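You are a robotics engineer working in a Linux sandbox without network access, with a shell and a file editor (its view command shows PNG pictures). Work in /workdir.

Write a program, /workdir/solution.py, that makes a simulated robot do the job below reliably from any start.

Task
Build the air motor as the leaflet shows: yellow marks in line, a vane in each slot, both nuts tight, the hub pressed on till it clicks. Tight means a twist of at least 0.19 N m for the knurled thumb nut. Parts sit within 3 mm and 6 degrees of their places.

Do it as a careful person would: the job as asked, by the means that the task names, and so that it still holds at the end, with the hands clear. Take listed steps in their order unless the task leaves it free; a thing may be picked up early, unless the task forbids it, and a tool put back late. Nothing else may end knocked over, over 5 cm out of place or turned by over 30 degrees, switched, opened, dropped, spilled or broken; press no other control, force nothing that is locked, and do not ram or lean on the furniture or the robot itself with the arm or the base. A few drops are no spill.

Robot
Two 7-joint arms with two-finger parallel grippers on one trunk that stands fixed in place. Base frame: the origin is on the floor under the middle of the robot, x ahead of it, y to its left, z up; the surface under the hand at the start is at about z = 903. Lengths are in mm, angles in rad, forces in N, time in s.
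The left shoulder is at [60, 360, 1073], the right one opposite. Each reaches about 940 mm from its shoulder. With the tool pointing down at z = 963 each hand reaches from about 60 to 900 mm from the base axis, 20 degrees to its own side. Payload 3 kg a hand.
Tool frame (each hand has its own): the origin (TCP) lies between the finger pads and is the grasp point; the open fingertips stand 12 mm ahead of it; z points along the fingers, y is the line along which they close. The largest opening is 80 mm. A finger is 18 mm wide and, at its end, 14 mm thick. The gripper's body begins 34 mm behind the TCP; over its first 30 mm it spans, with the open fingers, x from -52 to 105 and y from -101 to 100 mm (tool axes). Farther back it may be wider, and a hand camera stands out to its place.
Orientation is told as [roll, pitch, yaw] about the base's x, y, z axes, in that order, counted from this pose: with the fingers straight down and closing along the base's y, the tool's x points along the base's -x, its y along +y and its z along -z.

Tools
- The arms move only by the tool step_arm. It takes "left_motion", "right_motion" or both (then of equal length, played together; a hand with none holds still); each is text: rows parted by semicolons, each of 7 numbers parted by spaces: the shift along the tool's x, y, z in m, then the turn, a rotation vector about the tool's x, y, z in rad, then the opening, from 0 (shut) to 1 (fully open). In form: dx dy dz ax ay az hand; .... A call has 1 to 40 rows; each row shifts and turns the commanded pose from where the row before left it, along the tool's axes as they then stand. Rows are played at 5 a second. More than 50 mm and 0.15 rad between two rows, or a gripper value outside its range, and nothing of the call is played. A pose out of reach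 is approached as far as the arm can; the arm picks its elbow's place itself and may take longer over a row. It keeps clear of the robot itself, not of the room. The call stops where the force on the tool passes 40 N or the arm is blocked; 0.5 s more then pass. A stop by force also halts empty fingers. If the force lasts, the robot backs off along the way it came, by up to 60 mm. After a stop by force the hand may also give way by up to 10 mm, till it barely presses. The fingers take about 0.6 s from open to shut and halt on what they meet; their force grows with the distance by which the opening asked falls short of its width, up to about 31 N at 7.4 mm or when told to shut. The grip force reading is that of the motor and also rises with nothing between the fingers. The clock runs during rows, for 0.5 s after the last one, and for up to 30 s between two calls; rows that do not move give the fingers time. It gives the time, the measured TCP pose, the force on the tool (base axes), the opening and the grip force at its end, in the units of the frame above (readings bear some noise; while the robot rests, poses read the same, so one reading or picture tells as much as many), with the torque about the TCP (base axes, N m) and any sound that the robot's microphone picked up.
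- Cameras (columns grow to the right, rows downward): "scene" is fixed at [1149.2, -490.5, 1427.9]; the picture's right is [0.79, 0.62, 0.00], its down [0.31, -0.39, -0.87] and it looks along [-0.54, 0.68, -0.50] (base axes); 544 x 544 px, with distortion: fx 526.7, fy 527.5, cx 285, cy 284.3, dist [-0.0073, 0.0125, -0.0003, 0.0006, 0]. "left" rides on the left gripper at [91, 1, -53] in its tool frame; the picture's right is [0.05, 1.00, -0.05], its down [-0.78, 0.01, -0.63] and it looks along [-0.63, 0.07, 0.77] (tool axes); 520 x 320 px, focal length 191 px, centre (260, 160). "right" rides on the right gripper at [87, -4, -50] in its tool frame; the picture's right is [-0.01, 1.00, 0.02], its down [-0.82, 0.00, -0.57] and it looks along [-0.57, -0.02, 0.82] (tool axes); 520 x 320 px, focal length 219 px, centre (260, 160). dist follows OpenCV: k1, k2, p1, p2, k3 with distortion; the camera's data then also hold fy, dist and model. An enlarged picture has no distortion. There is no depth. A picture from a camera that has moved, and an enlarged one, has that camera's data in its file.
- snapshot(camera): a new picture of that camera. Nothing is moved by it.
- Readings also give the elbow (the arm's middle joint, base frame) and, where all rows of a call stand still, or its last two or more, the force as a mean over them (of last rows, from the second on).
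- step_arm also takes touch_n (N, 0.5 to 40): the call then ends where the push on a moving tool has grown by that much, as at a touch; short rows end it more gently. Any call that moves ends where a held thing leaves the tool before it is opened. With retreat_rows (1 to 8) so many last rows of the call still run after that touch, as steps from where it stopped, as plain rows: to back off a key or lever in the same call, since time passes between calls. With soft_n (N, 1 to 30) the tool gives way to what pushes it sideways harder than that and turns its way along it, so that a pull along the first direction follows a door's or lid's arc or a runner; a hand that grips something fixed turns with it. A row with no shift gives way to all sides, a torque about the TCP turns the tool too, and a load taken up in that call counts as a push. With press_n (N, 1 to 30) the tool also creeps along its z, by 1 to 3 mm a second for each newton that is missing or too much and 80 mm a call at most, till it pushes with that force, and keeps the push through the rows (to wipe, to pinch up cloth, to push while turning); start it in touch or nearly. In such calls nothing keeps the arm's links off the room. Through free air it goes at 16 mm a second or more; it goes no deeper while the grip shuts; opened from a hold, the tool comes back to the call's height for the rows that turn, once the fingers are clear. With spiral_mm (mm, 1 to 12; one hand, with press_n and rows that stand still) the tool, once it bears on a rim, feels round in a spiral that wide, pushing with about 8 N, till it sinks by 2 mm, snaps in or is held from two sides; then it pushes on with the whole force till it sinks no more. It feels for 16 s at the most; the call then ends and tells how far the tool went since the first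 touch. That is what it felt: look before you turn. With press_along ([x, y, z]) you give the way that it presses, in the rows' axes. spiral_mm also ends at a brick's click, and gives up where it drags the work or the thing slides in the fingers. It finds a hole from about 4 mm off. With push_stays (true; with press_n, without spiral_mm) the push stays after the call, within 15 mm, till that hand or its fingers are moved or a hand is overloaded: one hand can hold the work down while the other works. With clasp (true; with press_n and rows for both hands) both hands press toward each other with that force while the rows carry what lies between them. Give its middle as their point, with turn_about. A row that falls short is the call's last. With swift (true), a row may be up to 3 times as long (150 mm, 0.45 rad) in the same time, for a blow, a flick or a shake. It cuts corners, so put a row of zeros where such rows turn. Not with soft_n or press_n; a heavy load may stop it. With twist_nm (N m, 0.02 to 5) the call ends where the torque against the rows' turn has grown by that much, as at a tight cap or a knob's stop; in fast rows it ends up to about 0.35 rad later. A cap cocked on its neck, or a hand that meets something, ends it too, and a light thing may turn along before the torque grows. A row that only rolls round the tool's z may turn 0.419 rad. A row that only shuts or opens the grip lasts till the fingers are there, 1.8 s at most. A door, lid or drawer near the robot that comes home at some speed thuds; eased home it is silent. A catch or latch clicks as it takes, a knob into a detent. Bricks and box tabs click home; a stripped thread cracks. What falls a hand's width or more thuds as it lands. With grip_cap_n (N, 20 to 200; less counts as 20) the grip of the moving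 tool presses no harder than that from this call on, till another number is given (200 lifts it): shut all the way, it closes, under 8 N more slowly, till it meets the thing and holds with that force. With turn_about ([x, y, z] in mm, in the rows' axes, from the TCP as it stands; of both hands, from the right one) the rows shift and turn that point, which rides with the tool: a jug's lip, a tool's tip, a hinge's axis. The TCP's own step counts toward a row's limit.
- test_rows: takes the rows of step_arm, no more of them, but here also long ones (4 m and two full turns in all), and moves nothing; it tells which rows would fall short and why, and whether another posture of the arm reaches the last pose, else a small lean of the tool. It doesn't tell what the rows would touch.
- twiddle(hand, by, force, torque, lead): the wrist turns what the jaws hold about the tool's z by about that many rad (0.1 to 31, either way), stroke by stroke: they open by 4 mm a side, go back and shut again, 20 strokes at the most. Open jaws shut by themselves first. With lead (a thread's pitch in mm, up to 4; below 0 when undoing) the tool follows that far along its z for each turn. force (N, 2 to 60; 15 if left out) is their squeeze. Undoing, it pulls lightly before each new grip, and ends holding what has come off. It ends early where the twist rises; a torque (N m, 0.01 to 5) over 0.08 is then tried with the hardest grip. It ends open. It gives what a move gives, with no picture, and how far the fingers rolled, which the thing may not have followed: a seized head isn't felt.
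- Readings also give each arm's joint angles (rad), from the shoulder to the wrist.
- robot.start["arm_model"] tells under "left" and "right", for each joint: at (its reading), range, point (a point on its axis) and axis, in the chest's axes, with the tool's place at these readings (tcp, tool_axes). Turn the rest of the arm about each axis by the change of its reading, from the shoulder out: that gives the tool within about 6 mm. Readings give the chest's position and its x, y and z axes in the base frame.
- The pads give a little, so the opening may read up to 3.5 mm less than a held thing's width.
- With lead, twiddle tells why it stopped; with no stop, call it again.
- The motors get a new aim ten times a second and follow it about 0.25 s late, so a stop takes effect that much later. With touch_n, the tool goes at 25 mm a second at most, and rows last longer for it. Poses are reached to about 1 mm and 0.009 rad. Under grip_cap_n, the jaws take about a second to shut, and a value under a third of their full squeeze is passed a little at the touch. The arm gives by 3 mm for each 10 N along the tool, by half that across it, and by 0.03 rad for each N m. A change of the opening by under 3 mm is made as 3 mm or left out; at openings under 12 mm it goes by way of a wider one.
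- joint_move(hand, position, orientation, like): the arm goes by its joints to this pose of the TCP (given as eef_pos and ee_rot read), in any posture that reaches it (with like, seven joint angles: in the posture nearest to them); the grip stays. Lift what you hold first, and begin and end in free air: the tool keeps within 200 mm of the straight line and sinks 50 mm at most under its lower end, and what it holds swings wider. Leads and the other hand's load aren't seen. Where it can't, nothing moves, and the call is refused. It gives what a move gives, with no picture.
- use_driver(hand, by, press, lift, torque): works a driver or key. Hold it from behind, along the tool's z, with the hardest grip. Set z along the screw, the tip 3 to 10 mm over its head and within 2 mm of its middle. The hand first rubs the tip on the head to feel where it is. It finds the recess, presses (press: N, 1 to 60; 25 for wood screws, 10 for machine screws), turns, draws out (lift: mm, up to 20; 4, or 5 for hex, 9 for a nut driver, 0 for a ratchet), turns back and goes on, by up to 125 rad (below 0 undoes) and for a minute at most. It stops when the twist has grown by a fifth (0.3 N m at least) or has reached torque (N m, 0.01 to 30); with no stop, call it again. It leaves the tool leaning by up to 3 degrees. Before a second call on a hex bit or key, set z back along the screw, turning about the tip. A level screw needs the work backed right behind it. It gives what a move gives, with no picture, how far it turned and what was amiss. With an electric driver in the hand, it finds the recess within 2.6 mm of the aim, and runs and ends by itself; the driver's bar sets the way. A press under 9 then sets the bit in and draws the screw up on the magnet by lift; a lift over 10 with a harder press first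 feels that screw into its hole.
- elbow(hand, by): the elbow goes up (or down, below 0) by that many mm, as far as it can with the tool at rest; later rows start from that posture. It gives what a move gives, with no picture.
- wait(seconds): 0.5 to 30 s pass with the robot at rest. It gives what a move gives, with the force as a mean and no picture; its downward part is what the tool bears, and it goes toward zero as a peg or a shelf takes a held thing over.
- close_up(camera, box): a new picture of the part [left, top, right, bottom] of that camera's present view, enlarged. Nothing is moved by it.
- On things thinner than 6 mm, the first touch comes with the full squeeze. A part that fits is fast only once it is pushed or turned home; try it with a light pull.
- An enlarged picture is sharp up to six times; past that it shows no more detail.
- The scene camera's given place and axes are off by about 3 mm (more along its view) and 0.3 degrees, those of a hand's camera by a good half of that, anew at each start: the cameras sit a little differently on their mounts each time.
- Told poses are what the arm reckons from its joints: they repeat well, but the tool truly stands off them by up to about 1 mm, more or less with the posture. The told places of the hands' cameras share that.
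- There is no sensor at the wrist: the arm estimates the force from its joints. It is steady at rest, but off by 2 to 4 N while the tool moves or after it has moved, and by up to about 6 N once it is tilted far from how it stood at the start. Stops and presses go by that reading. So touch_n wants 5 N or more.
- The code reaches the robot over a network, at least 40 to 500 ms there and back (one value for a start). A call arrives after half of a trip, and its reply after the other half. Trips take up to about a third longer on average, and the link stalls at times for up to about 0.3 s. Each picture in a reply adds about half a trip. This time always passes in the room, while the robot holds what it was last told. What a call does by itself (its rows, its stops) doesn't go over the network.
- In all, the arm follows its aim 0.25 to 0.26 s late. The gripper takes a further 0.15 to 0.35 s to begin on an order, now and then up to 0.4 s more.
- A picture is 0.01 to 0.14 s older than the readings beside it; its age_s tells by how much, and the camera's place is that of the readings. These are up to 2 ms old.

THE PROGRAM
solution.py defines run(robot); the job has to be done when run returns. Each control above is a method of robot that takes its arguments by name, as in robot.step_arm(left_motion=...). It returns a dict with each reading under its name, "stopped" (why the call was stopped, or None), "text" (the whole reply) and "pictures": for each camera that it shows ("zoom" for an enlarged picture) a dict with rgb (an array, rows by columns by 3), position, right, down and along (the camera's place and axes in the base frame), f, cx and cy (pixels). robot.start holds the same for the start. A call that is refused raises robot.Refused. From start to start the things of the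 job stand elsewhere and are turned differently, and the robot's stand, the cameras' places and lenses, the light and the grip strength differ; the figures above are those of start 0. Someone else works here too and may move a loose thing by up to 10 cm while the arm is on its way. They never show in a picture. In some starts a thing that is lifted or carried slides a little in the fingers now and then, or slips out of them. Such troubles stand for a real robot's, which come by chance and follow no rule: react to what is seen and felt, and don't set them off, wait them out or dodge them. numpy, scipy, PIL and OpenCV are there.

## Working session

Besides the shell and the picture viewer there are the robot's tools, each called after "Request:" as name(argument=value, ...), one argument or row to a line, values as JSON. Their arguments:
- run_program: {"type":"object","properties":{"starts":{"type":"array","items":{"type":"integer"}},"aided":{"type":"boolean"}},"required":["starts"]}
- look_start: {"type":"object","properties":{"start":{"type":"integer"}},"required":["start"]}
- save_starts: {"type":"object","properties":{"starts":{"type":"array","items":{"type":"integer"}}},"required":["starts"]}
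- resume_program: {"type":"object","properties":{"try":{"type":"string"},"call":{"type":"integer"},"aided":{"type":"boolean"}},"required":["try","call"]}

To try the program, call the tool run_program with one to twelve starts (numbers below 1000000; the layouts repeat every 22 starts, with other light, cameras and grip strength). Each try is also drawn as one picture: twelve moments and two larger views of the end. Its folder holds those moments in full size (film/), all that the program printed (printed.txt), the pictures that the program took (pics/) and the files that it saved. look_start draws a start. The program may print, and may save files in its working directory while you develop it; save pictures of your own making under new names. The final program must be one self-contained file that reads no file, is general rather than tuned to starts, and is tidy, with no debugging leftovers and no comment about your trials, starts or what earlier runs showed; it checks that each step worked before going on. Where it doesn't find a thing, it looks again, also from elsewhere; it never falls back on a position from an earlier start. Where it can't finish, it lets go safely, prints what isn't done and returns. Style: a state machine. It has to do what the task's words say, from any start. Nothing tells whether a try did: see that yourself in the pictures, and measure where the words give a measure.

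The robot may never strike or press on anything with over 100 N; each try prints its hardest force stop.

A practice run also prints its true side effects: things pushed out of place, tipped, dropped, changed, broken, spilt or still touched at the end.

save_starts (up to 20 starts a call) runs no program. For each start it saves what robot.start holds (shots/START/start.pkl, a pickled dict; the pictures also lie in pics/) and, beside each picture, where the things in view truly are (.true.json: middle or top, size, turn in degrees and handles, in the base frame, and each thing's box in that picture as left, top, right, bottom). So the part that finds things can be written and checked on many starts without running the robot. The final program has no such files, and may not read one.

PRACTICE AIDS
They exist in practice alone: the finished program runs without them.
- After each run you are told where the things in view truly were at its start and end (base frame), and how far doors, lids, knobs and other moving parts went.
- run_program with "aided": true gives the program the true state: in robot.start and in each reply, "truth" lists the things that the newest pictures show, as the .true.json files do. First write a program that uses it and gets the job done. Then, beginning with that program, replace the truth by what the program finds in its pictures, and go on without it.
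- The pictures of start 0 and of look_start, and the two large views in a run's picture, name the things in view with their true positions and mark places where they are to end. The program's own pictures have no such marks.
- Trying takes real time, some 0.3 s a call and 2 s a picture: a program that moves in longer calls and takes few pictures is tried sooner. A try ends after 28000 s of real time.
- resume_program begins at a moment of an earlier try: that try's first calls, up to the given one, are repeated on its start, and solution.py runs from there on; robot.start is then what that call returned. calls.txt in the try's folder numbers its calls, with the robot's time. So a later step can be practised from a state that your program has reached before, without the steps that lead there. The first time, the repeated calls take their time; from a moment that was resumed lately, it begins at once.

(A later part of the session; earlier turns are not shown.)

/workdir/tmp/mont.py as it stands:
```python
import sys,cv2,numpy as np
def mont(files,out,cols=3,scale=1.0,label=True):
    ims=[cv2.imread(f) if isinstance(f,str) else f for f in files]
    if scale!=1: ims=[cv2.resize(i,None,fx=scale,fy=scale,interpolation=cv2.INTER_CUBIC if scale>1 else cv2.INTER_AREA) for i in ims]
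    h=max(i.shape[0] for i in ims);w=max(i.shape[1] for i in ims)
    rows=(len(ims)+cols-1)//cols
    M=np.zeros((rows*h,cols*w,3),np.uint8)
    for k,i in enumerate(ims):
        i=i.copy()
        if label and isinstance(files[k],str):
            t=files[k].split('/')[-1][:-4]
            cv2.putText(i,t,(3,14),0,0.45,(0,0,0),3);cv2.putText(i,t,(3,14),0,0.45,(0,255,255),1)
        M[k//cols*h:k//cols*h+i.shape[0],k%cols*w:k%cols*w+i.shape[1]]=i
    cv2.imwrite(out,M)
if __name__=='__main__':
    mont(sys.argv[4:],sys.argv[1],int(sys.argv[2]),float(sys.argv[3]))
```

```bash
cd /workdir && cat src/d_bench.py src/e_arm.py; cat mk.sh; ls dev
```

```text
# ---------------------------------------------------------------- what is known of the bench

SURE, DOUBTFUL = 0.6, 0.2  # the merits above which a find is taken to be real, and below which it is not
SMUDGE = 3.0  # the height given to whatever shows on the floor but is too low to be measured


@dataclass(eq=False)
class Thing:
    kind: str
    shape: Shape
    pose: np.ndarray
    merit: float = 1.0
    refusals: int = 0

    @property
    def middle(self):
        return carry(self.pose, self.shape.middle)

    @property
    def skin(self):
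        return carry(self.pose, self.shape.skin)


class Bench:
    """The board with its fixtures, the motor as far as it is built, the finds that may be loose parts, and clutter."""

    def __init__(self, base_pose, size):
        self.size, self.shapes = size, kit_shapes(size)
        self.base, self.fixtures = (Thing(kind, self.shapes[kind], base_pose) for kind in ("base", "fixtures"))
        self.board, self.board_half = self.at(*BOARD_CENTRE), BOARD_HALF * size
        self.board_top, self.table_top = base_pose[2, 3], base_pose[2, 3] - BOARD_THICKNESS * size
        self.built, self.leads, self.duds = [self.base], [], []
        self.tall, self.smudges, self.grey = np.zeros((0, 3)), np.zeros((0, 3)), None

    @property
    def clutter(self):
        return np.vstack([self.tall, self.smudges])

    def at(self, x=0.0, y=0.0, z=0.0):
        """The pose at a nominal place in the frame of the motor's base."""
        return self.base.pose @ shift(x * self.size, y * self.size, z * self.size)

    def beyond_board(self, points):
        """How far outside the board's outline each point is; below zero, inside."""
        return (np.abs(carry(inverse(self.board), points)[..., :2]) - self.board_half).max(-1)

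    def homeliness(self, points):
        """How likely a part is to lie at each point, against a place on the board."""
        return np.interp(self.beyond_board(points), (-20, 20, 100), (1, 0.8, 0.65))

    def floor(self, points):
        return np.where(self.beyond_board(points) < -6, self.board_top, self.table_top)

    def fitted(self, kind):
        return [thing for thing in self.built if thing.kind == kind]

    def move_motor(self, change):
        for thing in self.built:
            thing.pose = change @ thing.pose

    def spin_rotor(self, angle):
        for thing in self.fitted("rotor") + self.fitted("vane"):
            thing.pose = turned(thing.pose, angle * UP, self.base.pose[:3, 3])

    def likeliest(self, kind):
        """The best finds of a kind, as many as are still to be fitted."""
        leads = [thing for thing in self.leads if thing.kind == kind and thing.merit > DOUBTFUL]
        return sorted(leads, key=lambda thing: -thing.merit)[:KIT[kind] - len(self.fitted(kind))]

    @property
    def things(self):
        return [self.fixtures, *self.built, *(thing for kind in KIT for thing in self.likeliest(kind))]

    def others(self, *without):
        return [(thing.shape, thing.pose) for thing in self.things if thing not in without]


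def apart_from(things, points):
    """The points that do not lie on one of the things."""
    for thing in things:
        skin = thing.skin
        points = points[(cKDTree(skin[:, :2]).query(points[:, :2])[0] > 20) | (points[:, 2] > skin[:, 2].max() + 30)]
    return points


@dataclass
class Area:
    """A rectangle on the bench."""
    centre: np.ndarray
    half: tuple

    def spots(self, step):
        return carry(self.centre, lattice((*self.half, 0), step))

    def holds(self, points):
        return (np.abs(carry(inverse(self.centre), points)[..., :2]) < self.half).all(-1)


class Relief:
    """A map of the heights round a place, each raised to the highest within a margin."""

    def __init__(self, bench, centre, half, margin, without=None, cluttered=True):
        reach = 2 if margin < 3 else 4
        self.cell, self.corner = margin / reach, centre[:2] - half
        self.count = int(2 * half / self.cell) + 1
        heights = np.full((self.count, self.count), bench.table_top, np.float32)
        blocks = [(block, pose) for shape, pose in bench.others(without) for block in shape.blocks]
        blocks.append((Block(*bench.board_half, -1, 0), bench.board))
        hulls = [carry(pose, np.vstack([block.rim(block.low), block.rim(block.high)])) for block, pose in blocks]
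        for hull in sorted(hulls, key=lambda points: points[:, 2].max()):
            cv2.fillConvexPoly(heights, cv2.convexHull(self.cells(hull)), float(hull[:, 2].max()))
        if cluttered:
            near = bench.clutter
            near = near[(np.abs(near[:, :2] - centre[:2]) < half - self.cell).all(1)]
            np.maximum.at(heights.T, tuple(self.cells(near).T), near[:, 2])
        disc = np.linalg.norm(lattice((reach, reach), 1), axis=1) < reach + 0.3
        self.heights = cv2.dilate(heights, disc.reshape(2 * reach + 1, -1).astype(np.uint8))

    def cells(self, points):
        return np.rint((points[:, :2] - self.corner) / self.cell).astype(np.int32)

    def under(self, points):
        return np.c_[points[:, :2], self.heights.T[tuple(self.cells(points).T)]]

    def headroom(self, poses, points):
        """How high the lowest of the points is above the map, in each pose."""
        if not len(poses):
            return np.zeros(0)
        onto_map = np.diag([1 / self.cell, 1 / self.cell, 1, 1]) @ shift(*-self.corner) @ poses
        points = np.c_[points, np.ones(len(points))].T.astype(np.float32)
        x, y, z = (onto_map[:, k].astype(np.float32) @ points for k in range(3))
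        return (z - cv2.remap(self.heights, x, y, cv2.INTER_NEAREST, borderMode=cv2.BORDER_REPLICATE)).min(1)


# ---------------------------------------------------------------- arms


class Chain:
    """Forward and inverse kinematics of one arm, for many postures at once."""

    MARGINS = np.array([0.12, 0.12, 0.12, 0.12, 0.2, 0.15, 0.35])
    STRETCHED = 0.62

    def __init__(self, model, chest):
        self.rest = np.array(model["at"])
        self.low, self.high = np.array(model["range"]).T + [self.MARGINS, -self.MARGINS]
        self.low[3] = self.STRETCHED
        self.points = carry(chest, model["point"])
        self.axes = unit(np.array(model["axis"]) @ chest[:3, :3].T)
        self.tool = shift(*model["tcp"])
        self.tool[:3, :3] = np.array(model["tool_axes"]).T
        self.tool = chest @ self.tool
        self.shoulder = self.points[0]
        self.twists = np.zeros((7, 1, 4, 4))
        self.twists[:, 0, :3, :3] = np.cross(np.eye(3), self.axes[:, None])
        self.twists[:, 0, :3, 3] = np.cross(self.points, self.axes)

    def forward(self, joints):
        """Tool poses, and a point and the axis of each joint, for rows of joint angles."""
        angles = (joints - self.rest).T[..., None, None]
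        steps = np.eye(4) + np.sin(angles) * self.twists + (1 - np.cos(angles)) * (self.twists @ self.twists)
        poses = np.stack(list(itertools.accumulate(steps, np.matmul)), 1)
        points, axes = ((poses[..., :3, :3] @ vectors[..., None])[..., 0] for vectors in (self.points, self.axes))
        return poses[:, -1] @ self.tool, points + poses[..., :3, 3], axes

    def forearms(self, joints):
        """For each posture, a frame in the wrist whose x is the wrist's axis and whose z reaches to the elbow."""
        _, points, axes = self.forward(joints)
        frames = np.tile(np.eye(4), (len(joints), 1, 1))
        frames[:, :3, 0], frames[:, :3, 2], frames[:, :3, 3] = axes[:, 5], points[:, 3] - points[:, 5], points[:, 5]
        return frames

    def solve(self, goals, seeds, rounds=25):
        """Joint angles with the elbow up, and whether each goal is reached."""
        goals = np.asarray(goals)
        joints = np.array(np.broadcast_to(seeds, (len(goals), 7)))
        for _ in range(rounds):
            poses, points, axes = self.forward(joints)
            miss = goals[:, :3, :3] @ poses[:, :3, :3].transpose(0, 2, 1)
            sines = miss[:, [2, 0, 1], [1, 2, 0]] - miss[:, [1, 2, 0], [2, 0, 1]]
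            twist = unit(sines) * np.arctan2(np.linalg.norm(sines, axis=1), miss.trace(0, 1, 2) - 1)[:, None]
            error = np.c_[(goals - poses)[:, :3, 3] / 300, twist, -0.03 * joints[:, 2]]
            slope = np.zeros((len(goals), 7, 7))
            slope[..., :3] = np.cross(axes, poses[:, None, :3, 3] - points) / 300
            slope[..., 3:6] = axes
            slope[:, 2, 6] = 0.03
            step = np.linalg.solve(slope @ slope.transpose(0, 2, 1) + 1e-3 * np.eye(7), slope @ error[..., None])[..., 0]
            step /= np.maximum(1, np.abs(step).max(1, keepdims=True) / 0.35)
            joints = np.clip(joints + step, self.low, self.high)
        return joints, np.abs(error[:, :6]).max(1) < 0.003

    def postures(self, goals):
        """As solve, beginning from a plain posture that faces each goal."""
        goals = np.asarray(goals)
        out = goals[:, :3, 3] - self.shoulder
        bearing = np.arctan2(out[:, 1], out[:, 0])
        heading = np.arctan2(-goals[:, 0, 1] - goals[:, 1, 0], goals[:, 1, 1] - goals[:, 0, 0])
        sense = np.sign(self.axes[0, 2])
        seeds = np.tile([0.0, 0.3, 0.0, 1.7, 0.0, 1.1, 0.0], (len(goals), 1))
        seeds[:, 0] = sense * bearing
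        middle = (self.low[6] + self.high[6]) / 2
        seeds[:, 6] = middle + wrapped(sense * (bearing - heading) - middle)
        return self.solve(goals, seeds)

    def strain(self, joints):
        """A cost that grows as the arm nears the end of its reach or of a joint's range."""
        room = np.minimum(joints - self.low, self.high - joints)
        return np.maximum(0.3 - room, 0).sum(1)


class Setback(Exception):
    """A step did not work."""


class Arm:
    """One arm with its gripper and its camera. The aim is the commanded pose, to which rows add."""

    def __init__(self, robot, name):
        self.robot, self.name, self.clicks = robot, name, 0
        self.note(robot.start)
        self.aim, self.adrift, self.opening = self.pose, False, WIDEST
        chest = shift(*robot.start["chest position"])
        chest[:3, :3] = np.array(robot.start["chest axes"]).T
        self.chain = Chain(robot.start["arm_model"][name], chest)
        self.side = np.sign(self.chain.shoulder[1])
        picture = robot.start["pictures"][name]
        self.mount, self.mount_error = inverse(self.pose) @ camera_pose(picture), np.eye(4)
        self.focal, self.frame = picture["f"], np.array(picture["rgb"].shape[1::-1], float)

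    def note(self, reply):
        self.reply = reply
        roll, pitch, yaw = reply[f"{self.name}_ee_rot"]
        self.pose = shift(*reply[f"{self.name}_eef_pos"]) @ turn(z=yaw) @ turn(y=pitch) @ turn(x=roll) @ DOWN
        self.joints = np.array(reply[f"{self.name}_joint angles"])
        self.width, self.twist = reply[f"{self.name}_gripper_width"], reply[f"{self.name}_ft_torque"][2]
        self.clicks += any(line.startswith("heard") and ("click" in line or "snap" in line)
                           for line in reply.get("text", "").splitlines())

    def play(self, poses, **options):
        """Play one row for each pose; tell whether the rows ran to their end."""
        for first in range(0, len(poses), 40):
            aims, rows = [self.aim], []
            for pose in poses[first:first + 40]:
                change = inverse(aims[-1]) @ pose
                way, twist = change[:3, 3].round(1), turn_between(np.eye(4), change).round(3)
                aims.append(aims[-1] @ shift(*way) @ turn(*twist))
                rows.append(" ".join(f"{value:.4f}" for value in (*way / 1000, *twist, self.opening / WIDEST)))
            self.note(self.robot.step_arm(**{f"{self.name}_motion": ";".join(rows)}, **options))
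            self.aim, stop = aims[-1], self.reply["stopped"]
            if "press_n" in options or stop and "row's line" not in stop:
                self.aim, self.adrift = self.pose, True
            elif stop:
                nearest = min(aims, key=lambda aim: gap(aim, self.pose))
                self.aim = raised(nearest, self.pose[2, 3] - nearest[2, 3])
            if stop:
                return False
        return True

    def move(self, *goals, pace=30.0, swing=0.14, **options):
        """Go through the poses, by at most pace mm and swing rad a row."""
        poses = [self.aim]
        for goal in goals:
            poses += steps_between(poses[-1], goal, pace, swing)
        return self.play(poses[1:], **options)

    def go(self, *goals, **options):
        """Move through free air and come to rest."""
        for _ in range(3):
            if not self.move(*goals, goals[-1], **options):
                raise Setback(f"the {self.name} arm was {self.reply['stopped']}")
            astray = gap(self.aim, self.pose) > 3.5
            share = 1 if astray or self.adrift else 0.2
            self.aim = turned(shift(*share * (self.pose - self.aim)[:3, 3]) @ self.aim, share * turn_between(self.aim, self.pose))
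            self.adrift, goals = False, goals[-1:]
            if not astray:
                return
        raise Setback(f"the {self.name} arm fell short")

    def feel_down(self, goal, force=8.0, pace=2.5):
        """Go straight down until the goal or a touch that repeats; tell how far above the goal that is."""
        height = np.inf
        while not self.move(goal, pace=pace, touch_n=force) and self.pose[2, 3] < height - 0.7:
            height, pace = self.pose[2, 3], min(pace, 1.5)
        return self.pose[2, 3] - goal[2, 3]

    def bear_down(self, goal, force):
        """Go slowly toward a goal, in one call, till the push has grown by a force; then ease off."""
        if self.move(goal, pace=max(gap(self.aim, goal) / 39, 1), touch_n=force):
            self.move(raised(self.aim, (self.pose - self.aim)[2, 3]), pace=5)

    def push_down(self, force, rows=6, **options):
        self.play([self.aim] * rows, press_n=force, press_along=[float(v) for v in -self.aim[2, :3]], **options)

    def spin(self, angle, creep=0.0):
        """Let the fingers get to their opening, then turn clockwise about the TCP by an angle, and slowly on by creep."""
        axis, swing = (self.aim[:3, 2], 0.4) if tilt_of(self.aim) > np.pi - 0.02 else (-UP, 0.14)
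        angles = np.r_[np.sign(angle) * spread_over(0, abs(angle), swing), angle + spread_over(0, creep, 0.03)]
        if not self.play([turned(self.aim, part * axis) for part in angles]):
            raise Setback(f"the {self.name} hand was {self.reply['stopped']}")

    def set_opening(self, opening):
        self.opening = opening
        self.play([self.aim] * (2 + int(abs(opening - self.width) / 25)))

    def lift(self, height):
        self.go(raised(self.aim, height), pace=7)

    def twiddle(self, **options):
        self.note(self.robot.twiddle(hand=self.name, **options))
        self.aim, self.adrift, self.opening = self.pose, True, min(self.width, WIDEST)

    def view_of(self, picture):
        self.pose = camera_pose(picture) @ inverse(self.mount)
        return View(picture, self.pose @ self.mount_error @ self.mount, [(fingers(round(self.width)), self.pose)])

    def wide_view(self):
        return self.view_of(self.robot.snapshot(camera=self.name)["pictures"][self.name])

    def close_view(self, point, span):
        """An enlarged picture that takes in span mm round a point."""
        local = carry(inverse(self.pose @ self.mount), point)
        gain = self.focal / max(local[2], 1.0)
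        half = self.frame / 2 * np.clip(span * gain / self.frame[1], 1 / 6, 1)
        middle = np.clip(self.frame / 2 + local[:2] * gain, half, self.frame - half)
        box = [float(v) for v in (*(middle - half), *(middle + half))]
        return self.view_of(self.robot.close_up(camera=self.name, box=box)["pictures"]["zoom"])

    def calibrate(self):
        """Find where the camera truly sits, from how it sees the open fingertips."""
        view = self.close_view(carry(self.pose, [5, 0, 0]), 74)
        view.screens = []
        tool, tips = self.pose, fingertip_edges(WIDEST)
        moves = lattice((8.1, 8.1, 8.1), 0.8)
        guess = shift(*moves[scan(tips, tool, moves, [view], 0.6, step=1.0).argmax()]) @ tool
        found = fit(tips, guess, [view], (2, 2, 2, 0.002, 0.002, 0.002), widths=(0.8, 0.4, 0.2, 0.15))
        if found.support < 0.55:
            raise Setback(f"the {self.name} camera does not show its fingertips clearly")
        self.mount_error = inverse(found.pose) @ tool @ self.mount_error
#!/bin/bash
# mk.sh [python lines appended] : dev build with harness.  mk.sh final : clean build
cd /workdir
if [ "$1" = final ]; then cat src/*.py > solution.py; else
(echo 'import os; os.environ["OPENBLAS_NUM_THREADS"]="1"'; cat src/*.py dev/upgrade.py dev/harness.py; echo 'cv2.setNumThreads(1)'; echo "$1") > solution.py; fi
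python3 -m py_compile solution.py
__pycache__
bad.py
bear.py
brief.py
calls.sh
caltest.py
checktest.py
cktest.py
closetest.py
cmap.py
colours.py
common.py
droptest.py
ed.py
feats.py
feats2.py
findtest.py
fing.py
harness.py
mapdraw.py
measure.py
miss.py
odd.sh
ortho.py
par.sh
plantest.py
resid.py
slots.py
stock.py
stock2.py
survey_collect.py
upgrade.py
why.py
wrist.py
xlib.py
```

```bash
cd /workdir && cut -c1-150 runs/040_start2350/calls.txt | grep -n -i "left the tool" ; cut -c1-130 runs/040_start2350/calls.txt | sed -n 95,150p; ls runs/040_start2350/pics | grep png | sed -n 60,120p | tr '\n' ' '
```

```text
95 221.1 s close_up
96 221.6 s close_up
97 223.2 s step_arm
98 223.5 s snapshot
99 228.7 s step_arm
100 234.6 s step_arm
101 234.9 s snapshot
102 235.4 s close_up
103 235.9 s close_up
104 237.5 s step_arm
105 237.8 s snapshot
106 240.9 s step_arm
107 241.2 s snapshot
108 241.7 s close_up
109 242.2 s close_up
110 243.8 s step_arm
111 244.2 s snapshot
112 280.1 s step_arm
113 280.4 s close_up
114 284.0 s step_arm
115 284.3 s close_up
116 296.6 s step_arm
117 296.9 s close_up
118 300.9 s step_arm
119 302.5 s step_arm
120 304.7 s step_arm
121 305.1 s close_up
122 307.8 s step_arm
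123 309.0 s step_arm
124 310.4 s step_arm
125 312.4 s step_arm
126 317.3 s step_arm
127 317.6 s snapshot
128 318.1 s close_up
129 318.6 s close_up
130 320.2 s step_arm
131 320.5 s snapshot
132 323.9 s step_arm
133 324.2 s snapshot
134 324.7 s close_up
135 325.2 s close_up
136 326.8 s step_arm
137 327.1 s snapshot
138 334.7 s step_arm
139 339.8 s step_arm
140 340.1 s snapshot
141 340.6 s close_up
142 341.1 s close_up
143 342.8 s step_arm
144 343.1 s snapshot
145 376.5 s step_arm
146 376.9 s close_up
147 384.3 s step_arm
148 384.6 s close_up
149 393.5 s step_arm
150 393.8 s close_up
129_left.png 130_zoom.png 131_zoom.png 133_left.png 136_zoom.png 138_zoom.png 141_zoom.png 145_zoom.png 152_left.png 153_zoom.png 154_zoom.png 156_left.png 158_left.png 159_zoom.png 160_zoom.png 162_left.png 166_right.png 167_zoom.png 168_zoom.png 170_right.png 173_zoom.png 175_zoom.png 177_zoom.png 180_zoom.png 182_zoom.png 184_zoom.png 187_right.png 188_zoom.png 189_zoom.png 190_zoom.png 192_right.png 194_right.png 195_zoom.png 196_zoom.png 197_zoom.png 199_right.png 201_right.png 202_zoom.png 203_zoom.png 204_zoom.png 206_right.png 208_right.png 209_zoom.png 211_zoom.png 212_zoom.png 214_right.png 216_right.png 217_zoom.png 218_zoom.png 219_zoom.png 221_right.png 224_left.png 225_zoom.png 226_zoom.png 227_zoom.png 230_left.png 233_left.png 234_zoom.png 235_zoom.png 236_zoom.png 238_left.png 
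```

```bash
cd /workdir && P=runs/040_start2350/pics && python3 tmp/mont.py tmp/m.png 3 1 $P/136_zoom.png $P/141_zoom.png $P/145_zoom.png $P/152_left.png $P/158_left.png $P/173_zoom.png $P/175_zoom.png $P/177_zoom.png $P/180_zoom.png $P/182_zoom.png $P/184_zoom.png $P/233_left.png; cut -c1-60 runs/040_start2350/calls.txt | sed -n 151,440p | awk '{printf "%s:%s:%s ", $1,$2,substr($4,1,2)}'; ls $P | grep png | sed -n 121,300p | tr '\n' ' '
```

```text
151:398.2:st 152:398.5:cl 153:407.1:st 154:407.5:cl 155:410.7:st 156:411.0:cl 157:420.7:st 158:421.1:sn 159:421.6:cl 160:422.1:cl 161:422.6:cl 162:424.1:st 163:424.5:sn 164:428.1:st 165:428.4:sn 166:428.9:cl 167:429.4:cl 168:429.9:cl 169:431.6:st 170:432.0:sn 171:435.1:st 172:435.5:sn 173:435.9:cl 174:436.4:cl 175:436.9:cl 176:438.5:st 177:438.8:sn 178:442.3:st 179:442.6:sn 180:443.1:cl 181:443.6:cl 182:444.1:cl 183:445.7:st 184:446.0:sn 185:448.6:st 186:448.9:sn 187:449.4:cl 188:449.9:cl 189:450.4:cl 190:452.0:st 191:452.3:sn 192:459.8:st 193:464.7:st 194:465.0:sn 195:465.6:cl 196:466.1:cl 197:466.6:cl 198:468.4:st 199:468.7:sn 200:501.4:st 201:501.7:sn 202:502.2:cl 203:502.7:cl 204:503.2:cl 205:504.9:st 206:505.2:sn 207:510.8:st 208:516.9:st 209:517.2:sn 210:517.7:cl 211:518.2:cl 212:518.7:cl 213:520.3:st 214:520.6:sn 215:524.2:st 216:524.5:sn 217:525.0:cl 218:525.5:cl 219:526.0:cl 220:527.6:st 221:527.9:sn 222:531.1:st 223:531.5:sn 224:532.0:cl 225:532.5:cl 226:533.0:cl 227:534.7:st 228:535.0:sn 229:538.1:st 230:538.4:sn 231:538.9:cl 232:539.4:cl 233:539.9:cl 234:541.5:st 235:541.8:sn 236:544.8:st 237:545.1:sn 238:545.6:cl 239:546.1:cl 240:546.6:cl 241:548.2:st 242:548.5:sn 243:582.5:st 244:582.8:cl 245:586.0:st 246:586.3:cl 247:593.8:st 248:594.1:cl 249:597.3:st 250:597.6:cl 251:604.6:st 252:604.9:cl 253:608.0:st 254:608.3:cl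 255:615.8:st 256:616.1:sn 257:616.6:cl 258:617.1:cl 259:617.6:cl 260:619.2:st 261:619.5:sn 262:623.1:st 263:623.4:sn 264:623.9:cl 265:624.4:cl 266:624.9:cl 267:626.6:st 268:627.0:sn 269:630.3:st 270:630.6:sn 271:631.1:cl 272:631.6:cl 273:632.2:cl 274:633.8:st 275:634.1:sn 276:637.7:st 277:638.0:sn 278:638.5:cl 279:639.0:cl 280:639.5:cl 281:641.1:st 282:641.4:sn 283:644.0:st 284:644.3:sn 285:644.8:cl 286:645.3:cl 287:645.8:cl 288:647.5:st 289:647.8:sn 290:655.2:st 291:659.9:st 292:660.2:sn 293:660.7:cl 294:661.2:cl 295:661.7:cl 296:663.5:st 297:663.8:sn 298:696.4:st 299:696.7:sn 300:697.2:cl 301:697.7:cl 302:698.2:cl 303:699.9:st 304:700.2:sn 305:705.7:st 306:711.8:st 307:712.1:sn 308:712.6:cl 309:713.1:cl 310:713.6:cl 311:715.2:st 312:715.6:sn 313:719.0:st 314:719.3:sn 315:719.8:cl 316:720.3:cl 317:720.8:cl 318:722.4:st 319:722.7:sn 320:725.9:st 321:726.3:sn 322:726.8:cl 323:727.3:cl 324:727.8:cl 325:729.3:st 326:729.7:sn 327:732.6:st 328:733.0:sn 329:733.5:cl 330:734.0:cl 331:734.5:cl 332:736.1:st 333:736.4:sn 334:739.4:st 335:739.7:sn 336:740.2:cl 337:740.6:cl 338:741.1:cl 339:742.9:st 340:743.2:sn 341:777.5:st 342:777.8:cl 343:781.1:st 344:781.4:cl 345:790.6:st 346:791.0:sn 347:791.5:cl 348:792.0:cl 349:792.5:cl 350:794.0:st 351:794.4:sn 352:797.8:st 353:798.1:sn 354:798.6:cl 355:799.0:cl 356:799.5:cl 357:801.1:st 358:801.5:sn 359:804.7:st 360:805.0:sn 361:805.5:cl 362:806.0:cl 363:806.5:cl 364:808.1:st 365:808.4:sn 366:811.9:st 367:812.2:sn 368:812.7:cl 369:813.2:cl 370:813.7:cl 371:815.3:st 372:815.6:sn 373:818.2:st 374:818.5:sn 375:819.1:cl 376:819.5:cl 377:820.0:cl 378:821.7:st 379:822.0:sn 380:829.5:st 381:834.2:st 382:834.5:sn 383:835.0:cl 384:835.5:cl 385:836.0:cl 386:837.6:st 387:837.9:sn 388:873.7:st 389:874.1:cl 390:878.1:st 391:878.5:cl 392:888.5:st 393:890.5:st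 394:893.9:st 395:894.2:cl 396:898.6:st 397:898.9:cl 398:908.4:st 399:910.5:st 400:913.9:st 401:914.2:cl 402:918.5:st 403:918.9:cl 404:929.2:st 405:931.3:st 406:934.7:st 407:935.0:cl 408:939.3:st 409:939.7:cl 410:949.4:st 411:951.4:st 412:954.9:st 413:955.2:cl 414:959.6:st 415:959.9:cl 416:970.9:st 417:972.9:st 418:976.4:st 419:976.7:cl 420:981.1:st 421:981.5:cl 422:992.3:st 423:994.1:st 424:997.6:st 425:997.9:cl 426:1002.2:st 427:1002.5:cl 428:1012.8:st 429:1014.8:st 430:1018.3:st 431:1018.6:cl 432:1023.0:st 433:1023.4:cl 434:1042.1:st 435:1044.3:st 241_right.png 242_zoom.png 243_zoom.png 244_zoom.png 246_right.png 248_right.png 249_zoom.png 250_zoom.png 251_zoom.png 253_right.png 256_right.png 257_zoom.png 258_zoom.png 259_zoom.png 261_right.png 263_right.png 264_zoom.png 265_zoom.png 266_zoom.png 268_right.png 270_right.png 271_zoom.png 272_zoom.png 273_zoom.png 275_right.png 278_zoom.png 280_zoom.png 282_zoom.png 284_zoom.png 286_zoom.png 288_zoom.png 291_right.png 292_zoom.png 293_zoom.png 294_zoom.png 296_right.png 298_right.png 299_zoom.png 300_zoom.png 301_zoom.png 303_right.png 305_right.png 306_zoom.png 307_zoom.png 308_zoom.png 310_right.png 312_right.png 313_zoom.png 314_zoom.png 315_zoom.png 317_right.png 319_right.png 320_zoom.png 321_zoom.png 322_zoom.png 324_right.png 328_left.png 329_zoom.png 330_zoom.png 331_zoom.png 333_left.png 336_left.png 337_zoom.png 338_zoom.png 339_zoom.png 341_left.png 344_right.png 345_zoom.png 346_zoom.png 347_zoom.png 349_right.png 351_right.png 352_zoom.png 353_zoom.png 354_zoom.png 356_right.png 358_right.png 359_zoom.png 360_zoom.png 361_zoom.png 363_right.png 365_right.png 366_zoom.png 368_zoom.png 369_zoom.png 371_right.png 373_right.png 374_zoom.png 375_zoom.png 376_zoom.png 378_right.png 381_zoom.png 383_zoom.png 385_right.png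 386_zoom.png 387_zoom.png 388_zoom.png 390_right.png 392_right.png 393_zoom.png 394_zoom.png 395_zoom.png 397_right.png 399_right.png 400_zoom.png 401_zoom.png 402_zoom.png 404_right.png 406_right.png 407_zoom.png 408_zoom.png 409_zoom.png 411_right.png 413_right.png 415_zoom.png 416_zoom.png 417_zoom.png 419_right.png 422_left.png 423_zoom.png 424_zoom.png 425_zoom.png 427_left.png 430_zoom.png 432_zoom.png 436_zoom.png 438_zoom.png 442_zoom.png 444_zoom.png 449_zoom.png 451_zoom.png 455_zoom.png 457_zoom.png 461_zoom.png 464_zoom.png 468_zoom.png 470_zoom.png 474_zoom.png 476_zoom.png 
```

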